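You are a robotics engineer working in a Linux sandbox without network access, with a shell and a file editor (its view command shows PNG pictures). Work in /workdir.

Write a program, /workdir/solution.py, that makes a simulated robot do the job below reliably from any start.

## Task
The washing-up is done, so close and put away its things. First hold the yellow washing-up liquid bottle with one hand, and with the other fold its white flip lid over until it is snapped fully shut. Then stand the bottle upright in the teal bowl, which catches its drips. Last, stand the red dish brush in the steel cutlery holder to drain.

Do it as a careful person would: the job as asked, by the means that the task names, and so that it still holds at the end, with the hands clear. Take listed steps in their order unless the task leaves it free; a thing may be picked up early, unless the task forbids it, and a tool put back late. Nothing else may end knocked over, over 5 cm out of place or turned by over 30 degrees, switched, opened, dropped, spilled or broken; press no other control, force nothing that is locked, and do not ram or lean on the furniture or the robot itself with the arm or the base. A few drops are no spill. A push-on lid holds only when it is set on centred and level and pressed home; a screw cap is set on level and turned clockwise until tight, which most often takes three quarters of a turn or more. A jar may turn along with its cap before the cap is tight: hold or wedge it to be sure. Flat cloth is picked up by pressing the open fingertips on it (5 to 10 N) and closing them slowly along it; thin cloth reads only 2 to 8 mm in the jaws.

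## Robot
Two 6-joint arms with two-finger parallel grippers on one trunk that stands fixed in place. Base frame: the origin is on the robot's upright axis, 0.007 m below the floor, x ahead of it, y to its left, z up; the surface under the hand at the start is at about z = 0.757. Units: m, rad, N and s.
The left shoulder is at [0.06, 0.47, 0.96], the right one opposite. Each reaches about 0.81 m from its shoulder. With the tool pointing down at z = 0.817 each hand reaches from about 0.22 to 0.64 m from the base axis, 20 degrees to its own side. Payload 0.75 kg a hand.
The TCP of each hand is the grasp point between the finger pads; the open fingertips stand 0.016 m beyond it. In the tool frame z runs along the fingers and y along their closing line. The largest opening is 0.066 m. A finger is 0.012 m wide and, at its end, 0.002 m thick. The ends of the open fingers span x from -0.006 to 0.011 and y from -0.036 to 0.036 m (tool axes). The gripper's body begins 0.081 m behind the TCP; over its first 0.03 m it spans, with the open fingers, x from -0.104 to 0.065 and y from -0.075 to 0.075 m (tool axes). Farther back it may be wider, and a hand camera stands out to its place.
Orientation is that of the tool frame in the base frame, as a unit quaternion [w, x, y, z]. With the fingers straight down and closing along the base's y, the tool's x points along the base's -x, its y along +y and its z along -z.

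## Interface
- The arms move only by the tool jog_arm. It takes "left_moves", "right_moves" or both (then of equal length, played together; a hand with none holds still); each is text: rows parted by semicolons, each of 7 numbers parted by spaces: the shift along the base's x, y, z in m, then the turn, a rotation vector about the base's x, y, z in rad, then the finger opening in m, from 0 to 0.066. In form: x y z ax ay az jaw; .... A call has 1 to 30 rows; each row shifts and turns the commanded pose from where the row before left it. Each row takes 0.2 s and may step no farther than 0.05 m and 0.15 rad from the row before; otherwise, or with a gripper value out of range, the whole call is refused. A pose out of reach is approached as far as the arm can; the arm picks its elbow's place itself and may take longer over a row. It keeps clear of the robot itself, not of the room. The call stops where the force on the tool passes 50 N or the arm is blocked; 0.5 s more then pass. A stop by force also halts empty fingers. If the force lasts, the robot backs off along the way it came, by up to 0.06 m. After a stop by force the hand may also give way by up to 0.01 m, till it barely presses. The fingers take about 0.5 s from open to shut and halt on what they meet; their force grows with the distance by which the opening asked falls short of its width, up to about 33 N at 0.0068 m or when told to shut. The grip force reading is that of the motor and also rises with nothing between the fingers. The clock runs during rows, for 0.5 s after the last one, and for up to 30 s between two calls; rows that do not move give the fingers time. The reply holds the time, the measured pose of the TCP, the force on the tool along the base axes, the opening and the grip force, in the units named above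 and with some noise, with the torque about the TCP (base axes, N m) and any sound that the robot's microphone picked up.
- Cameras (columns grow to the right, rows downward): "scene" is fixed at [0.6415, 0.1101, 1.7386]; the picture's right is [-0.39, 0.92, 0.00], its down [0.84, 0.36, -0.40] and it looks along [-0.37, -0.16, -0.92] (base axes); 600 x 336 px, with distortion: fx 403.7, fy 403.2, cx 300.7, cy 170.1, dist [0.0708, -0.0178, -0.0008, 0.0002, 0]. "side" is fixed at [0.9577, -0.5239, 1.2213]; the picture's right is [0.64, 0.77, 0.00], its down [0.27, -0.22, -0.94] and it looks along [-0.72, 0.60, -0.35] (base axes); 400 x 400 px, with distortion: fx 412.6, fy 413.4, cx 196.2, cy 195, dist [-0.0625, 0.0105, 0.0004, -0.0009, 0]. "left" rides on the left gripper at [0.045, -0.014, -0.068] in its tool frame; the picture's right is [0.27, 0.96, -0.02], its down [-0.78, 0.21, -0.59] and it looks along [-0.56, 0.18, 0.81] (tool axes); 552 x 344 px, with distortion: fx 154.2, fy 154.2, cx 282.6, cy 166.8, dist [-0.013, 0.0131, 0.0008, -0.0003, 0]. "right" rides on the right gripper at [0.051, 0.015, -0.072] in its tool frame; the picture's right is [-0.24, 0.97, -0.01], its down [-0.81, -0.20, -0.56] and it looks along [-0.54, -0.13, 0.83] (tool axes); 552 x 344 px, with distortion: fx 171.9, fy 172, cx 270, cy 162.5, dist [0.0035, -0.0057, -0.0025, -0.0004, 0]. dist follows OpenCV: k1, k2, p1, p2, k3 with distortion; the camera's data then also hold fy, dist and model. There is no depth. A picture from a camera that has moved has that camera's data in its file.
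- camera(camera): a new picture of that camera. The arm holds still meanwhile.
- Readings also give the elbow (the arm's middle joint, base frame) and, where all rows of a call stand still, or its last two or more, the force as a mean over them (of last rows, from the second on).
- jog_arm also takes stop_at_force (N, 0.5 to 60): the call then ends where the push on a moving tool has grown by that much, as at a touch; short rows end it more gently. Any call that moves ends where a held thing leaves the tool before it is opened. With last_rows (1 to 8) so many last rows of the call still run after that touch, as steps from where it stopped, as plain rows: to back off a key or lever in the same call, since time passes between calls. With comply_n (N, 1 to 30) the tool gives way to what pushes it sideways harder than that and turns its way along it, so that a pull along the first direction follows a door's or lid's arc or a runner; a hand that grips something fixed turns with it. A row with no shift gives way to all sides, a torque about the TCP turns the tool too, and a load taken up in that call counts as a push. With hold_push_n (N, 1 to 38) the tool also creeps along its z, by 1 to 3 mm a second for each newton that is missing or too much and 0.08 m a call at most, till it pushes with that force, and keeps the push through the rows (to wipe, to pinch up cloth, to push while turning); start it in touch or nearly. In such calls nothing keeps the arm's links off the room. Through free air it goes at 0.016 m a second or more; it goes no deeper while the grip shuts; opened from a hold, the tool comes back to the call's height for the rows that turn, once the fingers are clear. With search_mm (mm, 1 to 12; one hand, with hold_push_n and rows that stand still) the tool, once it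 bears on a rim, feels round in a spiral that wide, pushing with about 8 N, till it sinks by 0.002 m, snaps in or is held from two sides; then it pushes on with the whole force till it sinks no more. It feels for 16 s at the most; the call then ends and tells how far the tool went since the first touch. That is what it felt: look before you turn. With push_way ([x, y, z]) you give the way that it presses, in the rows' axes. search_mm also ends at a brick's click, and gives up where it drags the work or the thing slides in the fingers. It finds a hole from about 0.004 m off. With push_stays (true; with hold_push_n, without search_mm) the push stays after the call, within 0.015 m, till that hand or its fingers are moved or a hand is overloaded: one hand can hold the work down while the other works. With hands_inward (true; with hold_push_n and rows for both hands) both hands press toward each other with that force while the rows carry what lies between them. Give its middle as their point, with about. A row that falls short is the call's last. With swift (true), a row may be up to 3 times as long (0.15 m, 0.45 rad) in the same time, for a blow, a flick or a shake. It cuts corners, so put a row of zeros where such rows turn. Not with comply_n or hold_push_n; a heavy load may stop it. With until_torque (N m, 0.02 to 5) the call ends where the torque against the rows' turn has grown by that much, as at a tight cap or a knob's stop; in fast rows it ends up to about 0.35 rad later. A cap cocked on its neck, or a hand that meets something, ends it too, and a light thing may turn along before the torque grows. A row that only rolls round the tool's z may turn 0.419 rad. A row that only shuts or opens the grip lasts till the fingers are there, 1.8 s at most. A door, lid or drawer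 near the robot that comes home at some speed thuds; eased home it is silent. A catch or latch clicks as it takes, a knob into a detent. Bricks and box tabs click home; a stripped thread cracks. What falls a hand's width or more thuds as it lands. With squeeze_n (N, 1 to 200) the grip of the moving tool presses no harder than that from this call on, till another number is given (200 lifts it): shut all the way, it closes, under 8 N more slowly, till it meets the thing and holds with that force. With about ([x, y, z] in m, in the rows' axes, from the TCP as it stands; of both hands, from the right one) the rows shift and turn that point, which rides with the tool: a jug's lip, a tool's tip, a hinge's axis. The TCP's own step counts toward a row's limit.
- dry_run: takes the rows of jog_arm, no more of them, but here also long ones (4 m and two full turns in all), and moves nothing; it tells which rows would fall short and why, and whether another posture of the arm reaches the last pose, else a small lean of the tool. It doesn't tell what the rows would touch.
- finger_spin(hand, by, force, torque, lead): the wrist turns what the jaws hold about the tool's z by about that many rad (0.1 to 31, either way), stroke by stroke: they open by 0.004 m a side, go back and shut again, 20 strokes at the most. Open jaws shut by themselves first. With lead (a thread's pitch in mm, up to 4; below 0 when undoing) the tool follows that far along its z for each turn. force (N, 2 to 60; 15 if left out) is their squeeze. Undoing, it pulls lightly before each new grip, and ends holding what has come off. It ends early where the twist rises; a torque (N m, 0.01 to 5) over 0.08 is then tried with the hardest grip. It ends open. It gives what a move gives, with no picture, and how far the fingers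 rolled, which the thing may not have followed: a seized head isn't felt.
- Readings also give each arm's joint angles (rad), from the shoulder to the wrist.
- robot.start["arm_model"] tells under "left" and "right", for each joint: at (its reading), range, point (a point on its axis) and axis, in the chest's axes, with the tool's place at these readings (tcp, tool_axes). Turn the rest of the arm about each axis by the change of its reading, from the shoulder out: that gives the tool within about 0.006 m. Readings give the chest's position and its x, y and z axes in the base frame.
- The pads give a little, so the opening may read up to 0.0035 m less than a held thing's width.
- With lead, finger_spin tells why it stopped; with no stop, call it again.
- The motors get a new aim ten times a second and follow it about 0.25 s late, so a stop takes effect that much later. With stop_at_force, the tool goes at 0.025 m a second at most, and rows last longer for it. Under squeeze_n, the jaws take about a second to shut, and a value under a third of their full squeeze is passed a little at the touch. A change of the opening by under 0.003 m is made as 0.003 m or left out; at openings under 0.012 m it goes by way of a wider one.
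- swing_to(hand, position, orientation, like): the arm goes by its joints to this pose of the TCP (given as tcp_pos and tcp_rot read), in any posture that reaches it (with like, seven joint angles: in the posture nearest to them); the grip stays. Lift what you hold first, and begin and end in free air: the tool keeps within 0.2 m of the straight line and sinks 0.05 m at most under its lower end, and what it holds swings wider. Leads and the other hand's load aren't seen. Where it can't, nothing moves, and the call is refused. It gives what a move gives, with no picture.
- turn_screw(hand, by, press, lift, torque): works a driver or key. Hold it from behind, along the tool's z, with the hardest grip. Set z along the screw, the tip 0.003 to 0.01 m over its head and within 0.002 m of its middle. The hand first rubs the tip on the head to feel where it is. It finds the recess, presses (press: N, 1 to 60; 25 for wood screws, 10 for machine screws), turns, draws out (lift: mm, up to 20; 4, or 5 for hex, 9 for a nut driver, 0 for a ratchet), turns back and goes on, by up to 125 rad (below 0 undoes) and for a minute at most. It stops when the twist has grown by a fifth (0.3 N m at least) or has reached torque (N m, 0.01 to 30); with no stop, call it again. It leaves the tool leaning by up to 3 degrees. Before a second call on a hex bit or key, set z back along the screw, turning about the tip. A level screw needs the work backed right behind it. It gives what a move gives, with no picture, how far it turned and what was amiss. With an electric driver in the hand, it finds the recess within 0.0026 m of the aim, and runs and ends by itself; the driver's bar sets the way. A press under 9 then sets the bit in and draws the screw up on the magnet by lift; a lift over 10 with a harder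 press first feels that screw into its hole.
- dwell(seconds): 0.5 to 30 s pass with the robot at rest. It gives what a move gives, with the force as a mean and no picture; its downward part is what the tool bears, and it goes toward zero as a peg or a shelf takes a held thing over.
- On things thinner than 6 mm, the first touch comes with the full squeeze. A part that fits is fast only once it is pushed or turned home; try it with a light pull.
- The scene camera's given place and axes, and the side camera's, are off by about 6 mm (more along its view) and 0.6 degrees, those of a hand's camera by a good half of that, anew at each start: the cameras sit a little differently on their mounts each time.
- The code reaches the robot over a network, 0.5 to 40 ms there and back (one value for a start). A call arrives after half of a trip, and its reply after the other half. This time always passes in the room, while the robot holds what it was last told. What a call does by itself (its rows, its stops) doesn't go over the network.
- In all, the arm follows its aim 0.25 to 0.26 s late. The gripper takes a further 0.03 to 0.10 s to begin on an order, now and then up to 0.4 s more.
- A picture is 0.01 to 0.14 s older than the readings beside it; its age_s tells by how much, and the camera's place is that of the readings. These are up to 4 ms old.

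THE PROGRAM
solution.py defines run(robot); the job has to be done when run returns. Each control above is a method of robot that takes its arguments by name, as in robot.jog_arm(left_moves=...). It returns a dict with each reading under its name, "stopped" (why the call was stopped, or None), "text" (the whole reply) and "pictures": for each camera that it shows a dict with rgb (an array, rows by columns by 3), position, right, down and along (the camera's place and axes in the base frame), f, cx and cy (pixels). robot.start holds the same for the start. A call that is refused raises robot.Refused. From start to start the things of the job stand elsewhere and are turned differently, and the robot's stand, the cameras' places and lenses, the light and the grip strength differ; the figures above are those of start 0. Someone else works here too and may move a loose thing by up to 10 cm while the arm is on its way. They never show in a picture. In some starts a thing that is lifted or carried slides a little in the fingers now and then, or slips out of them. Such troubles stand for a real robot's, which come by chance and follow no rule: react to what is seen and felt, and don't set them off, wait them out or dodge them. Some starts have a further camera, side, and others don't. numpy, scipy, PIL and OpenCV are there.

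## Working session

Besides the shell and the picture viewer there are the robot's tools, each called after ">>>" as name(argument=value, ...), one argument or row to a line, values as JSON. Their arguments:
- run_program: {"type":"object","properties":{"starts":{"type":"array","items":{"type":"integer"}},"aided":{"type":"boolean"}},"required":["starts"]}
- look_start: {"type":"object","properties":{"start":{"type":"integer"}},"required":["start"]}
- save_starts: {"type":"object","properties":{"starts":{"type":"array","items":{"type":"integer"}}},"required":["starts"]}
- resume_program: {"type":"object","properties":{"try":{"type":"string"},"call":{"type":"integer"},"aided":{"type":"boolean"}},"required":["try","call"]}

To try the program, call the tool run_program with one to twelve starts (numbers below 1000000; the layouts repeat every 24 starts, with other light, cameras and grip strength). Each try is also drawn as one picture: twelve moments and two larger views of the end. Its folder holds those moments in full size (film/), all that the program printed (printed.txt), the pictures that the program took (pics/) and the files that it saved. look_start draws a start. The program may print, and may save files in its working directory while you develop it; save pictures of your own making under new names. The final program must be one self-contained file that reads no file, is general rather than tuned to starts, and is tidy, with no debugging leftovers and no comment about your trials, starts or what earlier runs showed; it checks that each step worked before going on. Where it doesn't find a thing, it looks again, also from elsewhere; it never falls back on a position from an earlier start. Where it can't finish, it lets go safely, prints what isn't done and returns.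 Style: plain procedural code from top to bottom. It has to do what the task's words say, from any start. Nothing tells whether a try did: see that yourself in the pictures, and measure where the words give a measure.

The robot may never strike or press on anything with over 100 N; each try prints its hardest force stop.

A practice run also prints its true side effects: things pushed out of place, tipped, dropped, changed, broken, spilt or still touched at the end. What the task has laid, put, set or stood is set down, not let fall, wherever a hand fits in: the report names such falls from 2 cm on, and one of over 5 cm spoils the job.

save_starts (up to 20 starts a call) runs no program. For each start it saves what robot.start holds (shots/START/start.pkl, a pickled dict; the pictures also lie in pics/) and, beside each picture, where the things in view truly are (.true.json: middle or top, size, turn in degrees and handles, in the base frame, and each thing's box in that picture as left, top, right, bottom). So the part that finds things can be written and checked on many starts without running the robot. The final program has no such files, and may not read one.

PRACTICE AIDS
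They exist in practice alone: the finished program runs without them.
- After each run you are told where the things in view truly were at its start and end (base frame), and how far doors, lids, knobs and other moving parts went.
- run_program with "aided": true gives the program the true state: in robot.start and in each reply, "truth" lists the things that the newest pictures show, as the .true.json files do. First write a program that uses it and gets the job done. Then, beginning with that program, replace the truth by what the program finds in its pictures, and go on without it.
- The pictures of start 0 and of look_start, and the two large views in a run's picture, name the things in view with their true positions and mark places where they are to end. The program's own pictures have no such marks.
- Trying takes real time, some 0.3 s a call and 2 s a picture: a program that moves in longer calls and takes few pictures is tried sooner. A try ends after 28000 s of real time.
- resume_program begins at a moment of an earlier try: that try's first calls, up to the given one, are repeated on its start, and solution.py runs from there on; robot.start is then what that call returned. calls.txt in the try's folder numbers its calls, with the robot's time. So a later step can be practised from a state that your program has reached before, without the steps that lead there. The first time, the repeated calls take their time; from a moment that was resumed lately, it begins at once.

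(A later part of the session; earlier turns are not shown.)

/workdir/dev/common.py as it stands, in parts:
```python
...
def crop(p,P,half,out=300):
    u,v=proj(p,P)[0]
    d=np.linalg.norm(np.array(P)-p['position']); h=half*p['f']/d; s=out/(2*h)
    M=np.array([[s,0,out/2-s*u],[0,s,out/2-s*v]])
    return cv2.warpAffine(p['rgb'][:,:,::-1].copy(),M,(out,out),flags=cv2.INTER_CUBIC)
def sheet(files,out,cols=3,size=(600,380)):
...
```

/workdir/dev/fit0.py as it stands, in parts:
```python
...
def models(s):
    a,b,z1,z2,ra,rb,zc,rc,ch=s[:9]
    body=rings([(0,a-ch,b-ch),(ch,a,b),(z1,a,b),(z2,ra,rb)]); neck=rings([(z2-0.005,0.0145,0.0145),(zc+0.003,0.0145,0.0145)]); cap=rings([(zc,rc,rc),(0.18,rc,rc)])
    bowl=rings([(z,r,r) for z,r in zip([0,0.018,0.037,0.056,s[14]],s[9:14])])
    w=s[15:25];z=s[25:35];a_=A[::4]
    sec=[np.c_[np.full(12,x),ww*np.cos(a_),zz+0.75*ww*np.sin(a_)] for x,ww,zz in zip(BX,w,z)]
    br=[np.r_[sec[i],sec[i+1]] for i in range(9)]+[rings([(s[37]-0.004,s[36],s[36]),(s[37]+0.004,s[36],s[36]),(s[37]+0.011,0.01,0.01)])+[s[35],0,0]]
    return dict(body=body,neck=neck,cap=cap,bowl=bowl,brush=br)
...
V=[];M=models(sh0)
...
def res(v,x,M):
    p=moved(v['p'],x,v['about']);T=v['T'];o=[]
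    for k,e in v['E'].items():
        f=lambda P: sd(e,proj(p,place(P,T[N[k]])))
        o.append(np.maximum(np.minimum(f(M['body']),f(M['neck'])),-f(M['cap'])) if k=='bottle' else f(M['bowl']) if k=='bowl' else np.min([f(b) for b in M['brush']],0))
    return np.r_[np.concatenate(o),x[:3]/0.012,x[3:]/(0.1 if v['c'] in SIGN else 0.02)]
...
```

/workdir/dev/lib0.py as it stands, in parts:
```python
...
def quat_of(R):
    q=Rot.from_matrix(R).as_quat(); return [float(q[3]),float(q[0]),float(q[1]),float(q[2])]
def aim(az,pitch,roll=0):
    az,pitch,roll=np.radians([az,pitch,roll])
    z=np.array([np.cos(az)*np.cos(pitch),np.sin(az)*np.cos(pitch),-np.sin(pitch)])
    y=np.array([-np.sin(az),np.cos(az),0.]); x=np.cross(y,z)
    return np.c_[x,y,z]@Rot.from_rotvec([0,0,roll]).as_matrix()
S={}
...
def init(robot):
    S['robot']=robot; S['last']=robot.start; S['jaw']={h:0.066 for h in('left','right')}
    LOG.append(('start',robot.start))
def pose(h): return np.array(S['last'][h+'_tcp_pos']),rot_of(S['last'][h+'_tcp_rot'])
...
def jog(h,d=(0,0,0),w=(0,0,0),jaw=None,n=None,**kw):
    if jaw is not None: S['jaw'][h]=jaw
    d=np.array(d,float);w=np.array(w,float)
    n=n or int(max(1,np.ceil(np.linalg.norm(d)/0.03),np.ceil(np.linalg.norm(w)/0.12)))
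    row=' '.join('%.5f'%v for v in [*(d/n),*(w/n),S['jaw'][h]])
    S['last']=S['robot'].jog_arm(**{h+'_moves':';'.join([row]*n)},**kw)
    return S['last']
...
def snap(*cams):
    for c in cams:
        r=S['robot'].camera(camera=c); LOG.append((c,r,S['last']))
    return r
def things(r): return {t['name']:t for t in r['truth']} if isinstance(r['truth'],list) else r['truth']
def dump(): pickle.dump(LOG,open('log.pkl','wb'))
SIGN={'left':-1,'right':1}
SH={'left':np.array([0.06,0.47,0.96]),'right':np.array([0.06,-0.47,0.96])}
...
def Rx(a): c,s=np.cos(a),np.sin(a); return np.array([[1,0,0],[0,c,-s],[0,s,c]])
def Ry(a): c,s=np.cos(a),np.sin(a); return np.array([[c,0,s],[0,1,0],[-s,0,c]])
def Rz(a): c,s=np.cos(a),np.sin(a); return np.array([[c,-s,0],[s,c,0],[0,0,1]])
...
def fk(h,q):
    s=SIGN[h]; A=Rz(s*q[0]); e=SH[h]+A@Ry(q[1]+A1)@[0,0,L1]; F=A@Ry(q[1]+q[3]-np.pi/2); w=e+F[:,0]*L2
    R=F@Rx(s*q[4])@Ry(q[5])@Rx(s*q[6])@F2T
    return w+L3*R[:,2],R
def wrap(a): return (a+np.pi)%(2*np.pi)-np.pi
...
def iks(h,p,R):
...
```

View /workdir/pics/a.png

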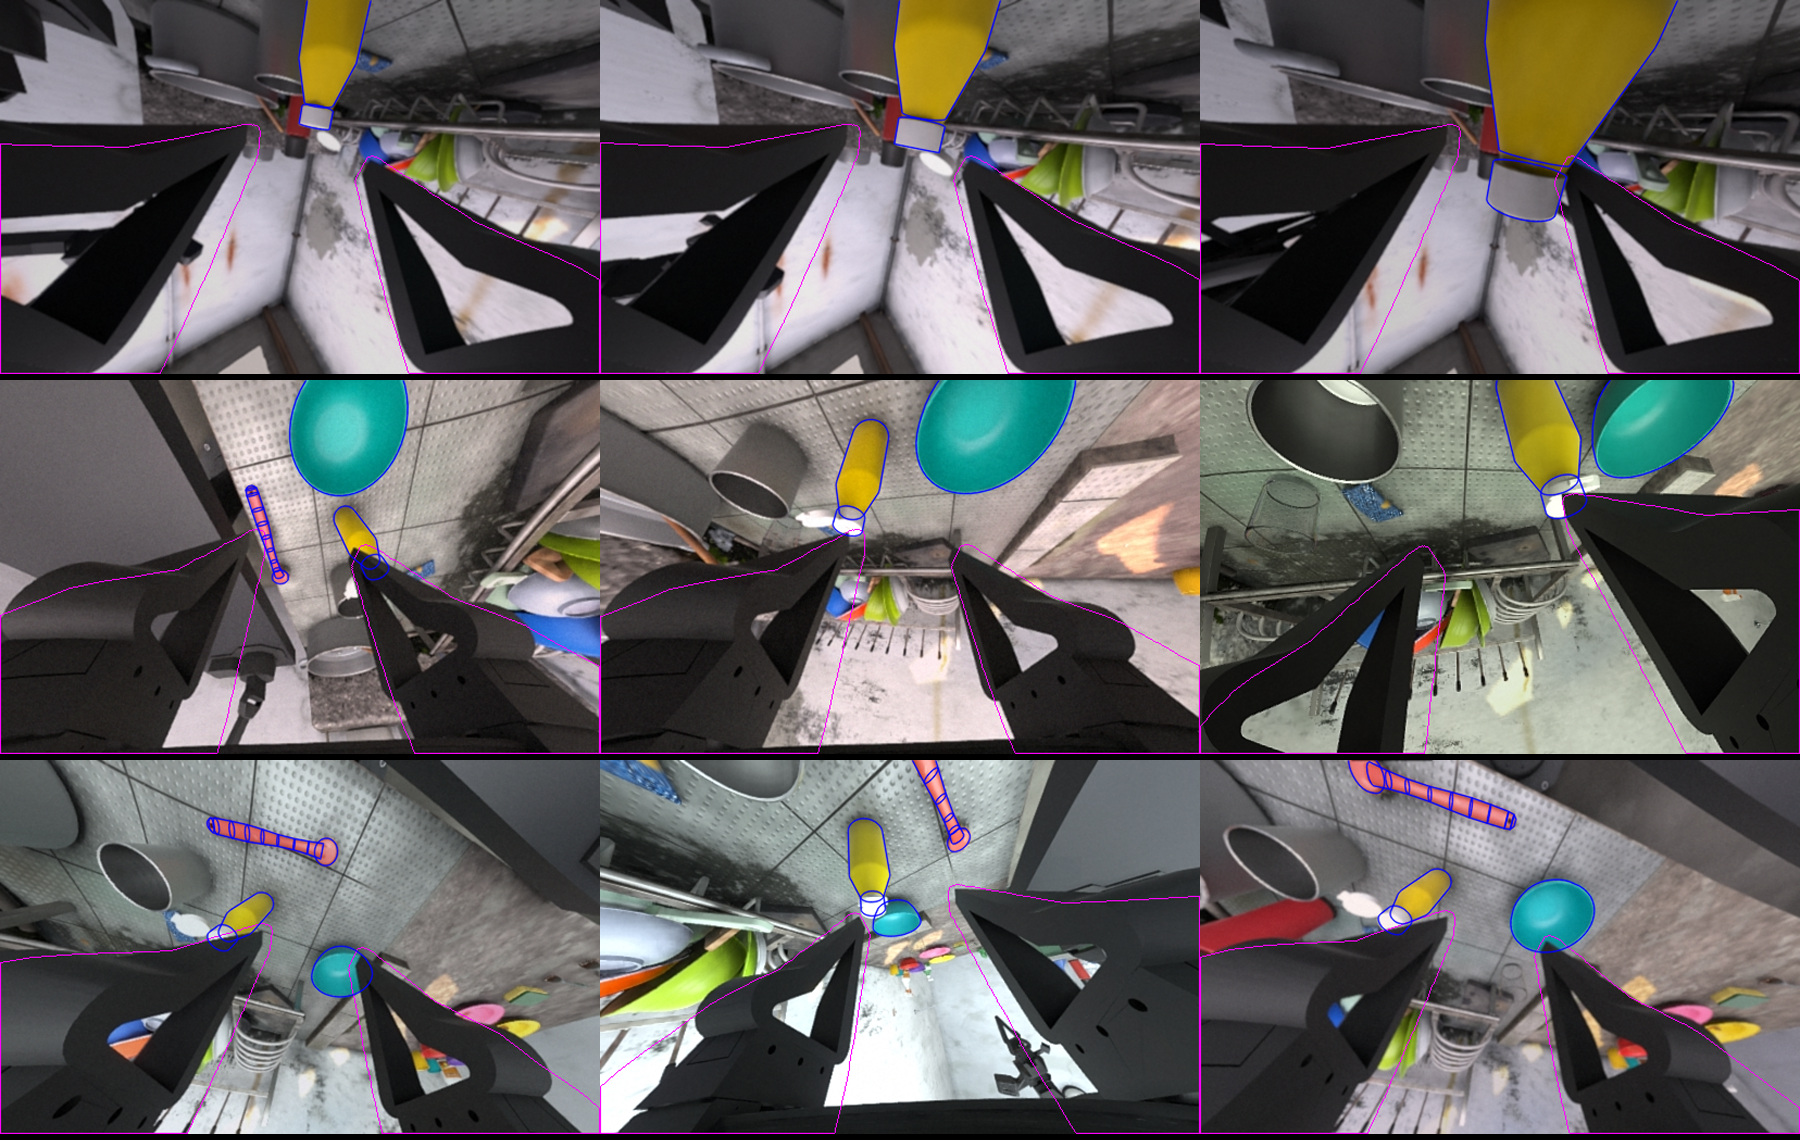

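```bash
cd /workdir/dev; cat > fit1.py <<'E'
from fit0 import *
np.set_printoptions(suppress=True,linewidth=200)
sh=np.array([24.9,31.5,116.3,156.8,13.1,17.1,162.1,16.8,9.,37.1,60.1,68.9,75.1,77.7,75.5,5.2,10.4,11.7,12.4,12.5,10.8,8.6,8.1,9.3,11.7,8.9,7.8,10.1,12.4,15.9,22.1,29.5,35.1,36.9,33.2,97.3,20.4,30.7])/1000
M=models(sh)
out=pickle.load(open('fit0.pkl','rb'))
def corr(v,y,mode):
    h=v['c'];q=np.array(v['l'][h+'_joint angles']);p0,R0=fk(h,q)
    dq=np.insert(y[:6],2,0)
    if mode>=2:
        dq[1]+=y[15]*(np.hypot(*(p0-SH[h])[:2])-0.5); dq[5]+=y[16]*(R0[:,2]@np.cross([0,0,1],(Rz(SIGN[h]*q[0])@Ry(q[1]+q[3]-np.pi/2)@Rx(SIGN[h]*q[4]))[:,1]))
    p1,R1=fk(h,q+dq)
    return np.r_[p1-p0+R1@y[6:9]+(y[12:15] if mode else 0),Rot.from_matrix(R1@Rot.from_rotvec(y[9:12]).as_matrix()@R0.T).as_rotvec()]
sig=np.r_[[0.04]*6,[0.003]*3,[0.006]*3,[0.03]*3,0.05,0.02]
for s in(2,3,7):
    for h in SIGN:
        I=[i for i,v in enumerate(V) if v['s']==s and v['c']==h]
        for mode in(0,1,2):
            y=least_squares(lambda y:np.r_[np.concatenate([(corr(V[i],y,mode)-out[i][3])/np.r_[[.003]*3,[.007]*3] for i in I]),y/sig],np.zeros(17),loss='soft_l1').x
            f=lambda y:np.r_[np.concatenate([res(V[i],corr(V[i],y,mode),M)[:-6] for i in I]),y/sig]
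            r=least_squares(f,y,loss='cauchy',f_scale=1,x_scale=sig,max_nfev=12);y=r.x
            print(s,h,mode,'med %.2f'%np.median(abs(r.fun)),'dq',np.round(np.degrees(y[:6]),1),'mount',np.round(y[6:9]*1000,1),np.round(np.degrees(y[9:12]),1),'shift',np.round(y[12:15]*1000,1),np.round(y[15:],3))
E
time python3 fit1.py
```

```text
2 left 0 med 0.27 dq [-0.8 -0.4  0.   2.4  0.   0.1] mount [-0.3  7.5 -4. ] [ 0.1  0.2 -0. ] shift [0. 0. 0.] [0. 0.]
2 left 1 med 0.27 dq [-0.9 -0.5  0.   2.3  0.   0.1] mount [-0.4  7.3 -4.1] [ 0.1  0.2 -0. ] shift [-1.7 -1.  -0.6] [0. 0.]
2 left 2 med 0.25 dq [-0.9 -0.5 -0.   2.3 -0.   0. ] mount [-0.4  7.4 -3.5] [ 0.1  0.2 -0. ] shift [-2.  -0.5 -0.3] [ 0.012 -0.001]
2 right 0 med 0.45 dq [-0.4 -0.1  0.   0.6  0.4 -5.4] mount [-7.   3.   1.2] [ 0.1 -0.8 -0. ] shift [0. 0. 0.] [0. 0.]
2 right 1 med 0.34 dq [ 0.  -0.1  0.2  0.8  0.4 -5.3] mount [-6.9  2.9  1.1] [ 0.1 -0.8 -0. ] shift [ 4.7 -2.4 -0.1] [0. 0.]
2 right 2 med 0.34 dq [ 0.   0.2 -0.   0.8  0.3 -5.3] mount [-7.1  3.1  2.3] [ 0.1 -0.8 -0. ] shift [ 4.  -3.4  2. ] [ 0.02  -0.003]
3 left 0 med 0.28 dq [ 0.8 -0.   0.1 -1.2 -1.1 -0.5] mount [-1.7  1.8  1. ] [-0.3 -0.2  0. ] shift [0. 0. 0.] [0. 0.]
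3 left 1 med 0.22 dq [ 0.6  1.  -0.6 -1.2 -1.1 -0.7] mount [-1.7  1.9  2.1] [-0.3 -0.2  0. ] shift [-4.3  0.4  4.8] [0. 0.]
3 left 2 med 0.21 dq [ 0.5  0.9 -0.5 -1.2 -1.1 -0.6] mount [-1.8  1.9  1.6] [-0.3 -0.2  0. ] shift [-3.8 -0.6  4.9] [0.01  0.002]
3 right 0 med 0.22 dq [ 1.7  0.2 -0.1 -4.2 -0.5  5. ] mount [-1.  -1.1 -4.9] [-0.1 -0.2  0. ] shift [0. 0. 0.] [0. 0.]
3 right 1 med 0.20 dq [ 1.5  0.6 -0.2 -4.3 -0.5  4.9] mount [-1.  -1.3 -4.7] [-0.1 -0.2  0. ] shift [-2.2  2.1  4.8] [0. 0.]
3 right 2 med 0.19 dq [ 1.5  0.6 -0.2 -4.3 -0.5  4.8] mount [-1.1 -1.4 -5. ] [-0.1 -0.2  0. ] shift [-2.   2.2  4.7] [-0.004  0.001]
7 left 0 med 0.31 dq [ 0.9  0.   0.1 -2.7 -0.7 -0.3] mount [-1.2  1.5 -1.3] [-0.1  0.1  0. ] shift [0. 0. 0.] [0. 0.]
7 left 1 med 0.26 dq [ 0.5  0.2  0.1 -2.8 -0.7 -0.4] mount [-1.3  1.4 -1.9] [-0.1  0.2  0. ] shift [-3.1 -3.1  1.1] [0. 0.]
7 left 2 med 0.26 dq [ 0.5  0.2  0.1 -2.8 -0.7 -0.4] mount [-1.3  1.4 -1.5] [-0.1  0.2  0. ] shift [-3.3 -3.1  1.4] [ 0.009 -0.001]
7 right 0 med 0.37 dq [-0.5 -0.   0.1  1.2 -0.2  1.4] mount [-7.2  2.2  2.3] [0.1 0.6 0. ] shift [0. 0. 0.] [0. 0.]
7 right 1 med 0.31 dq [-0.1  0.2  0.3  1.4 -0.2  1.6] mount [-6.3  2.3  2.5] [0.  0.4 0. ] shift [ 5.6 -1.5  3.3] [0. 0.]
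7 right 2 med 0.30 dq [-0.1  0.1  0.4  1.4 -0.2  1.6] mount [-6.4  2.4  2.2] [0.1 0.4 0. ] shift [ 5.9 -1.2  2.7] [0.008 0.002]
real	0m55.838s
user	1m8.941s
sys	0m0.748s
```

```bash
cd /workdir/dev; cat > lib1.py <<'E'
CALS={(0.423,-0.001):{'left':([-0.9,-0.5,0,2.3,0,0.1],[-1.7,-1,-0.6]),'right':([0,-0.1,0.2,0.8,0.4,-5.3],[4.7,-2.4,-0.1])},
(0.459,-0.002):{'left':([0.6,1,-0.6,-1.2,-1.1,-0.7],[-4.3,0.4,4.8]),'right':([1.5,0.6,-0.2,-4.3,-0.5,4.9],[-2.2,2.1,4.8])},
(0.442,-0.026):{'left':([0.5,0.2,0.1,-2.8,-0.7,-0.4],[-3.1,-3.1,1.1]),'right':([-0.1,0.2,0.3,1.4,-0.2,1.6],[5.6,-1.5,3.3])}}
OUT=open('trace.txt','w')
def setcal(B):
    k=min(CALS,key=lambda k:np.hypot(k[0]-B[0],k[1]-B[1])); S['cal']={h:(np.insert(np.radians(a),2,0),np.array(b)/1000) for h,(a,b) in CALS[k].items()}
def joints(h): return np.array(S['last'][h+'_joint angles'])
def tpose(h):
    p,R=pose(h);q=joints(h);dq,sh=S['cal'][h];p0,R0=fk(h,q);p1,R1=fk(h,q+dq)
    return p+p1-p0+sh,R1@R0.T@R
def toread(h,p,R,near):
    dq,sh=S['cal'][h]; q=min(iks(h,p-sh,R),key=lambda q:np.abs(q-near).sum())-dq
    return (*fk(h,q),q)
def note(h,tag,p=None,R=None):
    r=S['last'];T=things(r);b=T.get('washing-up liquid bottle',{});l=T.get('flip lid',{});u=T.get('dish brush',{})
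    p1,R1=tpose(h)
    ex={k:v for k,v in r.items() if not k.startswith(('left_','right_','chest')) and 'joints allow' not in k and k not in('t','text','pictures','truth','arm_model') and v is not None}
    print(tag,r['t'],h[0],np.round(p1,3) if p is None else 'e%s'%np.round((p1-p)*1000).astype(int),'' if R is None else 'r%.1f'%np.degrees(Rot.from_matrix(R1@R.T).magnitude()),'F',np.round(r[h+'_force']).astype(int),'o',r[h+'_opening'],r[h+'_finger_force'],'q',np.round(joints(h)[4:],2),'|',*((b.get('centre'),b.get('yaw'),b.get('tilt'),'lid',l.get('now')) if not S.get('brush') else (u.get('centre'),u.get('yaw'),u.get('tilt'),u.get('foot_top_z'),u.get('handles'))),ex or '',file=OUT,flush=True)
def tswing(h,p,R,near=np.zeros(7),tag='swing'):
    pr,Rr,q=toread(h,np.array(p),R,near)
    S['last']=S['robot'].swing_to(hand=h,position=pr.tolist(),orientation=quat_of(Rr),like=q.tolist()); note(h,tag,p,R)
def follow(h,way,tag='',**kw):
    p0,R0=pose(h);q=joints(h);rows=[]
    for p,R in way:
        p1,R1,q=toread(h,p,R,q)
        rows.append(' '.join('%.5f'%v for v in [*(p1-p0),*Rot.from_matrix(R1@R0.T).as_rotvec(),S['jaw'][h]]));p0,R0=p1,R1
    for i in range(0,len(rows),30): S['last']=S['robot'].jog_arm(**{h+'_moves':';'.join(rows[i:i+30])},**kw)
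    note(h,tag,*way[-1])
def line(h,p,R,tag='',step=0.015,fix=0,**kw):
    for k in range(1+fix):
        p0,R0=tpose(h);w=Rot.from_matrix(R@R0.T).as_rotvec()
        if k and np.linalg.norm(p-p0)<0.002: break
        n=int(max(1,np.ceil(np.linalg.norm(p-p0)/step),np.ceil(np.linalg.norm(w)/0.06)))
        follow(h,[(p0+(p-p0)*t,Rot.from_rotvec(w*t).as_matrix()@R0) for t in np.arange(1,n+1)/n],tag,**kw)
def grip(h,o,**kw): jog(h,jaw=o,**kw); note(h,'grip')
Z=np.array([0,0,1.])
E
cat > e3.py <<'E'
def run(robot):
    init(robot)
    T=things(robot.start);b=T['washing-up liquid bottle']
    B=np.array(b['centre'][:2]+[b['foot_top_z'][0]]); setcal(B); W=np.array(T['bowl']['top'])
    nat={h:np.degrees(np.arctan2(*(B-SH[h])[1::-1])) for h in SIGN}
    tswing('right',[0.33,-0.3,1.1],aim(30,70))
    PAD=np.array([0.003,0,0.0])
    R=aim(nat['left']+35,5); cap=B+0.166*Z
    tswing('left',cap-0.09*R[:,2]+0.07*Z,R)
    jog('left');note('left','still',cap-0.09*R[:,2]+0.07*Z)
    line('left',cap-R@PAD-0.07*R[:,2],R,'pre',fix=2)
    line('left',cap-R@PAD,R,'in',fix=2)
    grip('left',0)
    for d in (10,-15,-40,-15):
        R=aim(nat['left']+d,5); line('left',cap-R@PAD,R,'turn')
    snap('left','side')
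    T=things(S['last']);l=T['flip lid'];piv=np.array(l['pivot']);yaw=np.radians(T['washing-up liquid bottle']['yaw']);u=np.array([np.cos(yaw),np.sin(yaw),0])
    R2=aim(nat['right']+15,50); TIP=np.array([0.003,0,0.012])
    print('delta',np.degrees(wrap(yaw+np.pi-np.radians(nat['right']+15))),file=OUT)
    grip('right',0.0)
    arc=lambda a,r: piv+r*(np.cos(np.radians(a))*u+np.sin(np.radians(a))*Z)-R2@TIP
    tswing('right',arc(45,0.12),R2)
    line('right',arc(-3,0.07),R2,'behind',fix=2)
    snap('right','side')
    for a,r in((-5,0.04),(20,0.03),(50,0.028),(80,0.028),(110,0.028),(135,0.03)):
        line('right',arc(a,r),R2,'arc%d'%a,step=0.008)
        if a in(20,80): snap('side')
    snap('left','right','side')
    line('right',arc(145,0.032),R2,'over')
    for i in range(14):
        r=jog('right',[0,0,-0.004]); note('right','press')
        if 'click' in r['text']: print(r['text'],file=OUT); break
    snap('left','right','side')
    jog('right',[0,0,0.004*i+0.02]); note('right','up')
    line('right',arc(40,0.1),R2,'away')
    snap('left','right')
    tswing('right',[0.33,-0.3,1.1],aim(30,70))
    line('left',cap-R@PAD+0.11*Z,R,'lift')
    R=aim(np.degrees(np.arctan2(*(W-SH['left'])[1::-1]))-15,5)
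    line('left',W+0.27*Z-R@PAD,R,'carry',fix=2)
    line('left',W+0.18*Z-R@PAD,R,'lower',fix=2)
    for i in range(7):
        r=jog('left',[0,0,-0.004]); note('left','down')
    grip('left',0.066)
    p,_=tpose('left'); line('left',p-0.03*R[:,2]+0.07*Z,R,'off')
    snap('side')
    dump()
E
cat lib0.py lib1.py e3.py > ../solution.py
```

```text
(no output)
```

>>> run_program(
  starts=[2,3,7],
  aided=true,
)

```text
start 2: the program crashed; ended at 20 s after 13 calls; force stops 0; side effects: dish soap is still touched; picture: runs/005_start2/film.png
truly, at the start (base frame, m): washing-up liquid bottle middle [0.423, -0.001, 0.849], turned -159.0 degrees; flip lid middle [0.391, -0.013, 0.947], turned to 150.0 degrees (shut 0.0, open 150.0); bowl top [0.412, 0.154, 0.766], turned -8.0 degrees; dish brush middle [0.245, -0.019, 0.778], turned -90.0 degrees; spoon holder top [0.418, -0.176, 0.763], turned -32.0 degrees; steel spoon holder middle [0.418, -0.176, 0.816], turned -32.0 degrees; teal bowl middle [0.412, 0.154, 0.796], turned -8.0 degrees
truly, at the end (base frame, m): washing-up liquid bottle middle [0.427, -0.01, 0.848]; flip lid middle [0.414, 0.008, 0.957], turned to 78.0 degrees (shut 0.0, open 150.0); dish brush middle [0.245, -0.019, 0.778], turned -90.0 degrees; spoon holder top [0.418, -0.176, 0.763], turned -32.0 degrees; teal bowl middle [0.412, 0.154, 0.796], turned -8.0 degrees; steel spoon holder middle [0.418, -0.176, 0.816], turned -32.0 degrees; blue scouring sponge middle [0.634, -0.219, 0.768]; steel wok turner middle [0.466, -0.47, 0.859], turned -152.0 degrees; big wash pot middle [0.381, -0.517, 0.822], turned -98.0 degrees; blue tap lever middle [0.339, -0.644, 1.211], turned to 0.0 degrees (shut 0.0, open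 90.0); tumbler middle [0.6, -0.325, 0.805], turned 14.0 degrees; small white bowl middle [0.792, -0.163, 0.935], turned 11.0 degrees; small white plate middle [0.841, -0.022, 0.899], turned 4.0 degrees; green plate middle [0.842, -0.038, 0.914], turned 2.0 degrees; mint green pan middle [0.78, -0.157, 0.896], turned 152.0 degrees; green bowl middle [0.847, -0.075, 0.944], turned 2.0 degrees
truly, parts that move: flip lid turns from 0 (shut) to 150 (open) degrees: 150 at the start, 78 to 150 on the way, 78 at the end; blue tap lever turns from 0 (shut) to 90 (open) degrees: 0 at the start, 0 to 0 on the way, 0 at the end
Traceback (most recent call last):
  File "solution.py", line 124, in run
    T=things(S['last']);l=T['flip lid'];piv=np.array(l['pivot']);yaw=np.radians(T['washing-up liquid bottle']['yaw']);u=np.array([np.cos(yaw),np.sin(yaw),0])
                                                                                ~~~~~~~~~~~~~~~~~~~~~~~~~~~~~^^^^^^^
KeyError: 'yaw'

start 3: the program crashed; ended at 20 s after 13 calls; force stops 0; side effects: dish soap is still touched; picture: runs/005_start3/film.png
truly, at the start (base frame, m): washing-up liquid bottle middle [0.459, -0.002, 0.836], turned -123.0 degrees; flip lid middle [0.441, -0.031, 0.935], turned to 150.0 degrees (shut 0.0, open 150.0); bowl top [0.529, 0.246, 0.753], turned -138.0 degrees; dish brush middle [0.327, -0.003, 0.766], turned 102.0 degrees; spoon holder top [0.457, -0.167, 0.75], turned -179.0 degrees; steel spoon holder middle [0.457, -0.167, 0.804], turned -179.0 degrees; teal bowl middle [0.529, 0.246, 0.783], turned -138.0 degrees; steel wok turner middle [0.469, -0.409, 0.847], turned -134.0 degrees
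truly, at the end (base frame, m): washing-up liquid bottle middle [0.463, -0.002, 0.835]; flip lid middle [0.449, -0.002, 0.945], turned to 70.6 degrees (shut 0.0, open 150.0); bowl top [0.529, 0.246, 0.753], turned -138.0 degrees; dish brush middle [0.327, -0.003, 0.766], turned 102.0 degrees; spoon holder top [0.457, -0.167, 0.75], turned -179.0 degrees; steel spoon holder middle [0.457, -0.167, 0.804], turned -179.0 degrees; teal bowl middle [0.529, 0.246, 0.783], turned -138.0 degrees; blue scouring sponge middle [0.617, -0.204, 0.756]; steel wok turner middle [0.469, -0.409, 0.847], turned -134.0 degrees; small white bowl middle [0.772, -0.141, 0.922], turned 13.0 degrees; small white plate middle [0.815, 0.003, 0.887], turned 7.0 degrees; green plate middle [0.816, -0.013, 0.902], turned 5.0 degrees; big wash pot middle [0.403, -0.479, 0.809], turned -80.0 degrees; blue tap lever middle [0.342, -0.642, 1.198], turned to 0.0 degrees (shut 0.0, open 90.0); green bowl middle [0.823, -0.05, 0.931], turned 5.0 degrees; mint green pan middle [0.76, -0.135, 0.884], turned 155.0 degrees
truly, parts that move: flip lid turns from 0 (shut) to 150 (open) degrees: 150 at the start, 70.6 to 150 on the way, 70.6 at the end; blue tap lever turns from 0 (shut) to 90 (open) degrees: 0 at the start, 0 to 0 on the way, 0 at the end
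Traceback (most recent call last):
  File "solution.py", line 124, in run
    T=things(S['last']);l=T['flip lid'];piv=np.array(l['pivot']);yaw=np.radians(T['washing-up liquid bottle']['yaw']);u=np.array([np.cos(yaw),np.sin(yaw),0])
                                                                                ~~~~~~~~~~~~~~~~~~~~~~~~~~~~~^^^^^^^
KeyError: 'yaw'

start 7: the program crashed; ended at 19 s after 13 calls; force stops 0; side effects: dish soap is still touched; picture: runs/005_start7/film.png
truly, at the start (base frame, m): washing-up liquid bottle middle [0.442, -0.026, 0.843], turned -133.0 degrees; flip lid middle [0.419, -0.051, 0.942], turned to 150.0 degrees (shut 0.0, open 150.0); bowl top [0.406, 0.213, 0.76], turned 72.0 degrees; dish brush middle [0.305, -0.04, 0.773], turned -84.0 degrees; spoon holder top [0.462, -0.223, 0.757], turned -4.0 degrees; steel spoon holder middle [0.462, -0.223, 0.811], turned -4.0 degrees; teal bowl middle [0.406, 0.213, 0.79], turned 72.0 degrees; flask cup middle [0.614, -0.306, 0.985], turned 19.0 degrees; vacuum flask middle [0.614, -0.306, 0.88], turned 19.0 degrees; big wash pot middle [0.474, -0.462, 0.816], turned -121.0 degrees; steel wok turner middle [0.571, -0.454, 0.854], turned -176.0 degrees
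truly, at the end (base frame, m): washing-up liquid bottle middle [0.445, -0.028, 0.842]; flip lid middle [0.439, -0.03, 0.95], turned to 50.9 degrees (shut 0.0, open 150.0); bowl top [0.406, 0.213, 0.76], turned 72.0 degrees; dish brush middle [0.305, -0.04, 0.773], turned -84.0 degrees; spoon holder top [0.462, -0.223, 0.757], turned -4.0 degrees; steel spoon holder middle [0.462, -0.223, 0.811], turned -4.0 degrees; teal bowl middle [0.406, 0.213, 0.79], turned 72.0 degrees; flask cup middle [0.614, -0.306, 0.985], turned 19.0 degrees; blue scouring sponge middle [0.673, -0.169, 0.763]; vacuum flask middle [0.614, -0.306, 0.88], turned 19.0 degrees; blue tap lever middle [0.394, -0.605, 1.205], turned to 0.0 degrees (shut 0.0, open 90.0); tumbler middle [0.637, 0.238, 0.799], turned -109.0 degrees; big wash pot middle [0.474, -0.462, 0.816], turned -121.0 degrees; steel wok turner middle [0.571, -0.454, 0.854], turned -176.0 degrees; small white bowl middle [0.829, -0.108, 0.929], turned 13.0 degrees; mint green pan middle [0.817, -0.102, 0.891], turned 154.0 degrees
truly, parts that move: flip lid turns from 0 (shut) to 150 (open) degrees: 150 at the start, 50.9 to 150 on the way, 50.9 at the end; blue tap lever turns from 0 (shut) to 90 (open) degrees: 0 at the start, 0 to 0 on the way, 0 at the end
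Traceback (most recent call last):
  File "solution.py", line 124, in run
    T=things(S['last']);l=T['flip lid'];piv=np.array(l['pivot']);yaw=np.radians(T['washing-up liquid bottle']['yaw']);u=np.array([np.cos(yaw),np.sin(yaw),0])
                                                                                ~~~~~~~~~~~~~~~~~~~~~~~~~~~~~^^^^^^^
KeyError: 'yaw'
```

```bash
cd /workdir/runs; grep -v -E "^(left|right|chest)" 005_start2/trace.txt; grep -E "^(delta|turn|arc|press|up|grip|lift|carry|off|down)" 005_start7/trace.txt
```

```text
swing 1.4 r e[ 2  3 -8] r2.0 F [9 8 6] o 0.0661 0.1 q [-0.04  1.32  0.16] | [0.423, -0.001, 0.849] -159.0 0 lid 150.0 
swing 5.4 l e[ 1 -1 -2] r0.4 F [ 3 -2  4] o 0.0661 0.0 q [ 1.24 -1.11 -0.81] | [0.423, -0.001, 0.849] -159.0 0 lid 150.0 
still 6.2 l e[ 1  0 -3]  F [ 3 -3  5] o 0.0661 0.2 q [ 1.24 -1.11 -0.82] | [0.423, -0.001, 0.849] -159.0 0 lid 150.0 
pre 7.7 l e[-3  3 -4] r1.3 F [-4 12  6] o 0.0661 0.0 q [ 1.14 -1.14 -0.66] | [0.423, -0.001, 0.849] -159.0 0 lid 150.0 
pre 8.4 l e[ 0 -1 -1] r0.5 F [-4 12  5] o 0.0661 0.1 q [ 1.12 -1.14 -0.64] | [0.423, -0.001, 0.849] -159.0 0 lid 150.0 
in 10.0 l e[ 0  2 -1] r0.7 F [-5 14  4] o 0.0661 0.1 q [ 1.05 -1.03 -0.67] | [0.423, -0.001, 0.849] -159.0 0 lid 150.0 
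grip 11.1 l [ 0.424 -0.001  0.926]  F [-6  7  2] o 0.0186 32.5 q [ 1.04 -1.03 -0.68] | [0.425, -0.001, 0.848] None None lid 78.0 
turn 13.2 l e[ 2 -3 -4] r0.8 F [  7 -10   0] o 0.0142 33.2 q [ 0.32 -0.84 -0.22] | [0.429, -0.006, 0.847] None None lid 78.0 
turn 15.4 l e[-4  3 -2] r1.6 F [-9  8  2] o 0.0142 32.7 q [-0.58 -0.85  0.35] | [0.419, -0.002, 0.848] None None lid 78.0 
turn 17.5 l e[-1 -1  1] r0.7 F [-14   9   4] o 0.0139 33.0 q [-1.25 -1.09  0.77] | [0.417, -0.007, 0.852] None None lid 78.0 
turn 19.7 l e[ 4 -3 -4] r0.7 F [10 -9 -7] o 0.0139 33.2 q [-0.59 -0.86  0.34] | [0.427, -0.01, 0.848] None None lid 78.0 
grip 10.8 l [ 0.441 -0.026  0.919]  F [-8 17  3] o 0.0148 33.3 q [ 1.15 -0.98 -0.72] | [0.442, -0.028, 0.842] None None lid 50.9 
turn 12.9 l e[ 3 -3 -5] r0.6 F [  7 -13  -6] o 0.014 32.9 q [ 0.41 -0.77 -0.23] | [0.448, -0.03, 0.841] None None lid 50.9 
turn 15.0 l e[-4  3 -3] r1.7 F [-10   7   1] o 0.014 32.6 q [-0.51 -0.78  0.4 ] | [0.44, -0.03, 0.842] None None lid 50.9 
turn 17.1 l e[ 0 -1  2] r0.5 F [-18  12   3] o 0.0137 33.4 q [-1.19 -1.04  0.85] | [0.444, -0.025, 0.848] None None lid 50.9 
turn 19.2 l e[ 4  0 -4] r0.4 F [ 12 -11  -8] o 0.0137 32.9 q [-0.52 -0.8   0.39] | [0.445, -0.028, 0.842] None None lid 50.9 
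```

```bash
cd /workdir/dev; python3 -c "
from common import *
ims=[]
for s,B in((2,[0.423,0,0.92]),(3,[0.459,0,0.91]),(7,[0.442,-0.026,0.91])):
    fs=sorted(glob.glob(f'../runs/005_start{s}/pics/*.png'))[4:]
    p={k:np.array(v) if isinstance(v,list) else v for k,v in json.load(open(fs[1][:-3]+'json')).items()}; p['rgb']=cv2.imread(fs[1])[:,:,::-1]
    ims+=[fs[0],crop(p,B,0.1,380),cv2.imread(f'../runs/005_start{s}/film.png')[600:,:640]]
sheet(ims,'../pics/a.png')
"
```

```text
(no output)
```

View /workdir/pics/a.png

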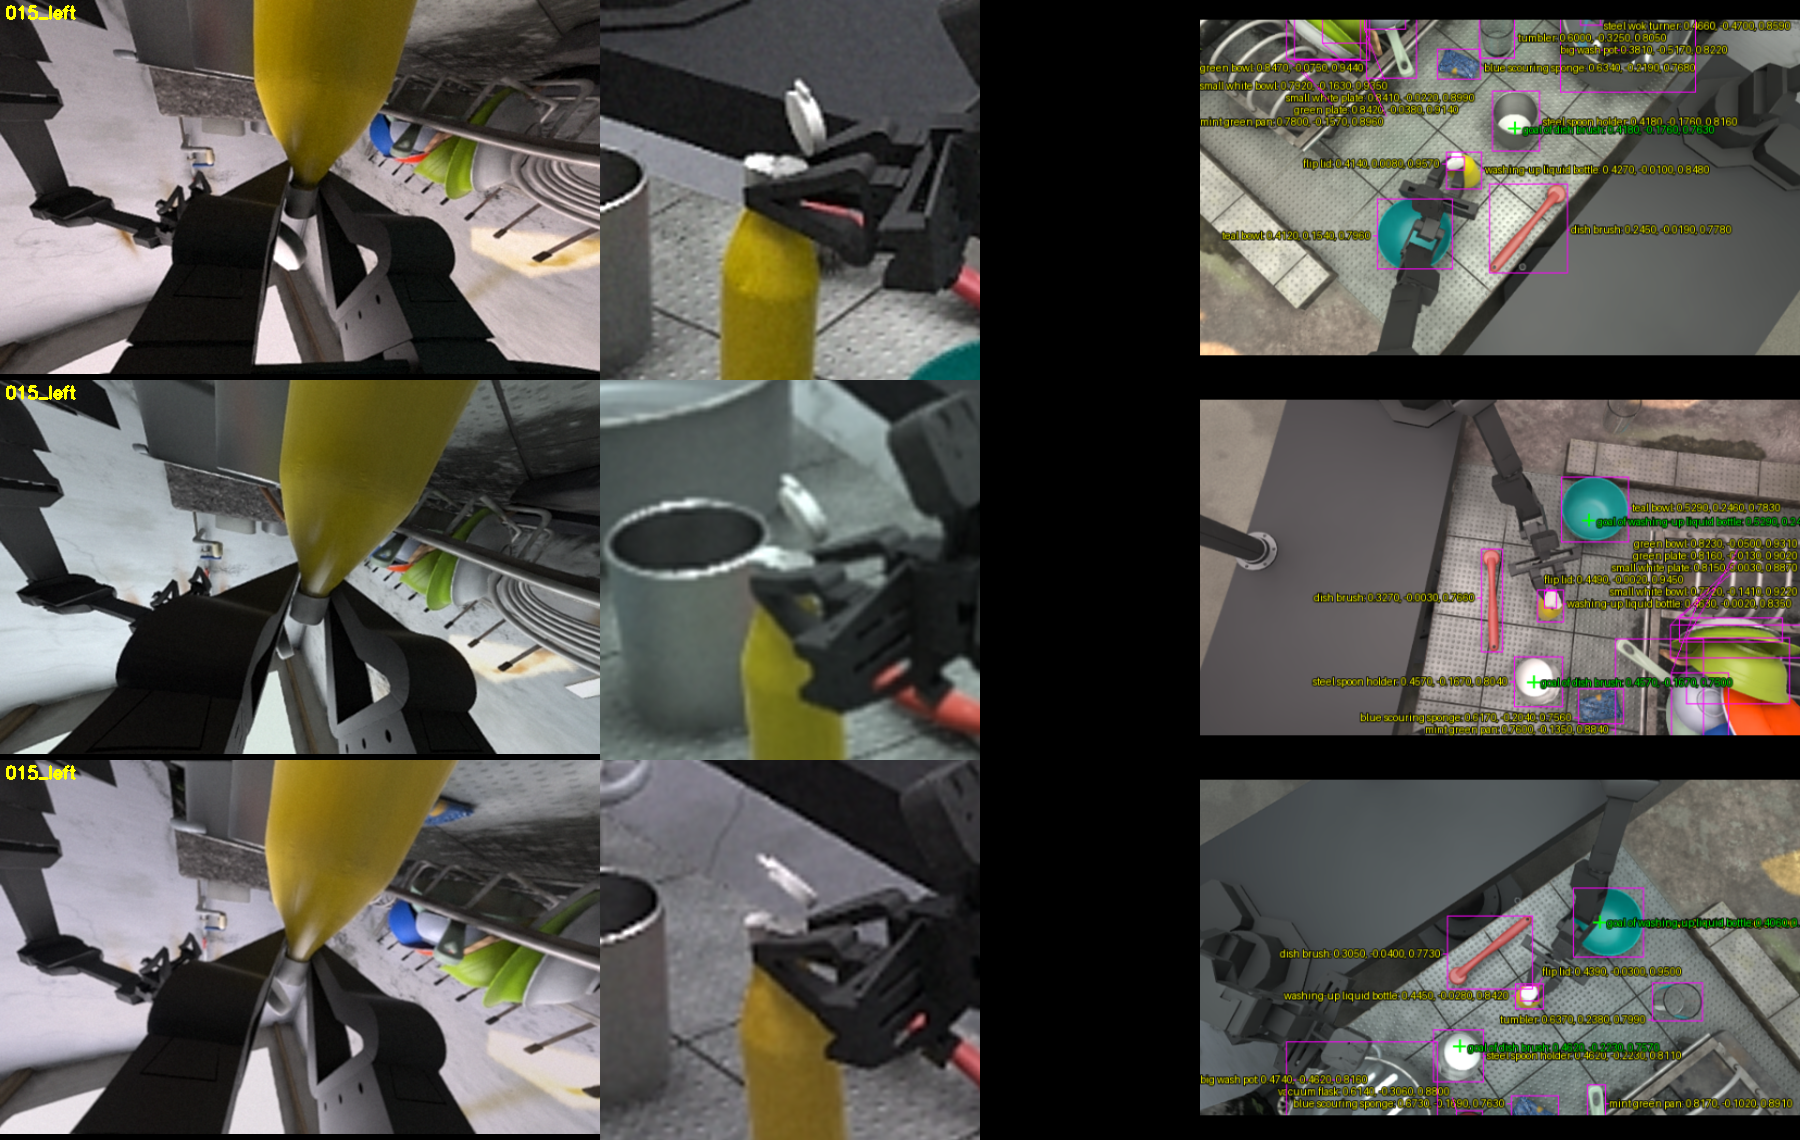

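```bash
cd /workdir/dev; python3 - <<'E'
s=open('e3.py').read()
s=s.replace("B+0.166*Z","B+0.150*Z").replace("grip('left',0)\n","grip('left',0,squeeze_n=12)\n")
s=s.replace("yaw=np.radians(T['washing-up liquid bottle']['yaw'])","yaw=np.arctan2(-l['axis'][0],l['axis'][1])")
s=s.replace("nat['left']+35","nat['left']+20").replace("(10,-15,-40,-15)","(-40,-10)").replace("W+0.27*Z","W+0.255*Z").replace("W+0.18*Z","W+0.164*Z")
open('e3.py','w').write(s)
s=open('lib1.py').read()
s=s.replace("b.get('yaw'),b.get('tilt'),'lid'","*lidinfo(b,l),'lid'")
s+='''
def lidinfo(b,l):
    if not l or not b: return ()
    a=np.array(l['axis']);u=np.cross(a,Z);v=np.array(l['pivot'])-0.017*u-b['centre']
    return 'yaw %.0f'%np.degrees(np.arctan2(-a[0],a[1])),'tilt',np.round(np.degrees(v[:2]/v[2])).astype(int)
'''
open('lib1.py','w').write(s)
E
cat lib0.py lib1.py e3.py > ../solution.py
```

```text
(no output)
```

>>> run_program(
  starts=[3,7],
  aided=true,
)

```text
start 3: the program ran to its end; ended at 57 s after 54 calls; force stops 0; side effects: the hand isn't clear of dish soap lid; picture: runs/006_start3/film.png
truly, at the start (base frame, m): washing-up liquid bottle middle [0.459, -0.002, 0.836], turned -123.0 degrees; flip lid middle [0.441, -0.031, 0.935], turned to 150.0 degrees (shut 0.0, open 150.0); bowl top [0.529, 0.246, 0.753], turned -138.0 degrees; dish brush middle [0.327, -0.003, 0.766], turned 102.0 degrees; spoon holder top [0.457, -0.167, 0.75], turned -179.0 degrees; steel spoon holder middle [0.457, -0.167, 0.804], turned -179.0 degrees; teal bowl middle [0.529, 0.246, 0.783], turned -138.0 degrees; steel wok turner middle [0.469, -0.409, 0.847], turned -134.0 degrees
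truly, at the end (base frame, m): washing-up liquid bottle middle [0.526, 0.247, 0.843]; flip lid middle [0.526, 0.247, 0.938], turned to 0.0 degrees (shut 0.0, open 150.0); bowl top [0.529, 0.246, 0.753], turned -138.0 degrees; dish brush middle [0.327, -0.003, 0.766], turned 102.0 degrees; spoon holder top [0.457, -0.167, 0.75], turned -179.0 degrees; teal bowl middle [0.529, 0.246, 0.783], turned -138.0 degrees; tumbler middle [0.558, 0.517, 0.792], turned -101.0 degrees; steel wok turner middle [0.469, -0.409, 0.847], turned -134.0 degrees; steel spoon holder middle [0.457, -0.167, 0.804], turned -179.0 degrees; big wash pot middle [0.403, -0.479, 0.809], turned -80.0 degrees; blue tap lever middle [0.342, -0.642, 1.198], turned to 0.0 degrees (shut 0.0, open 90.0); small white plate middle [0.815, 0.003, 0.887], turned 7.0 degrees; green plate middle [0.816, -0.013, 0.902], turned 5.0 degrees; flat grinding stone middle [0.863, 0.13, 0.761], turned -34.0 degrees; green bowl middle [0.823, -0.05, 0.931], turned 5.0 degrees; blue scouring sponge middle [0.617, -0.204, 0.756]
truly, parts that move: flip lid turns from 0 (shut) to 150 (open) degrees: 150 at the start, 0 to 150 on the way, 0 at the end; blue tap lever turns from 0 (shut) to 90 (open) degrees: 0 at the start, 0 to 0 on the way, 0 at the end

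start 7: the program ran to its end; ended at 55 s after 54 calls; force stops 0; side effects: none; picture: runs/006_start7/film.png
truly, at the start (base frame, m): washing-up liquid bottle middle [0.442, -0.026, 0.843], turned -133.0 degrees; flip lid middle [0.419, -0.051, 0.942], turned to 150.0 degrees (shut 0.0, open 150.0); bowl top [0.406, 0.213, 0.76], turned 72.0 degrees; dish brush middle [0.305, -0.04, 0.773], turned -84.0 degrees; spoon holder top [0.462, -0.223, 0.757], turned -4.0 degrees; steel spoon holder middle [0.462, -0.223, 0.811], turned -4.0 degrees; teal bowl middle [0.406, 0.213, 0.79], turned 72.0 degrees; flask cup middle [0.614, -0.306, 0.985], turned 19.0 degrees; vacuum flask middle [0.614, -0.306, 0.88], turned 19.0 degrees; big wash pot middle [0.474, -0.462, 0.816], turned -121.0 degrees; steel wok turner middle [0.571, -0.454, 0.854], turned -176.0 degrees
truly, at the end (base frame, m): washing-up liquid bottle middle [0.409, 0.202, 0.85]; flip lid middle [0.409, 0.202, 0.945], turned to 0.0 degrees (shut 0.0, open 150.0); dish brush middle [0.305, -0.04, 0.773], turned -84.0 degrees; spoon holder top [0.462, -0.223, 0.757], turned -4.0 degrees; teal bowl middle [0.406, 0.213, 0.79], turned 72.0 degrees; flask cup middle [0.614, -0.306, 0.985], turned 19.0 degrees; tumbler middle [0.637, 0.238, 0.799], turned -109.0 degrees; steel spoon holder middle [0.462, -0.223, 0.811], turned -4.0 degrees; blue tap lever middle [0.394, -0.605, 1.205], turned to 0.0 degrees (shut 0.0, open 90.0); vacuum flask middle [0.614, -0.306, 0.88], turned 19.0 degrees; big wash pot middle [0.474, -0.462, 0.816], turned -121.0 degrees; steel wok turner middle [0.571, -0.454, 0.854], turned -176.0 degrees
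truly, parts that move: flip lid turns from 0 (shut) to 150 (open) degrees: 150 at the start, 0 to 150 on the way, 0 at the end; blue tap lever turns from 0 (shut) to 90 (open) degrees: 0 at the start, 0 to 0 on the way, 0 at the end
```

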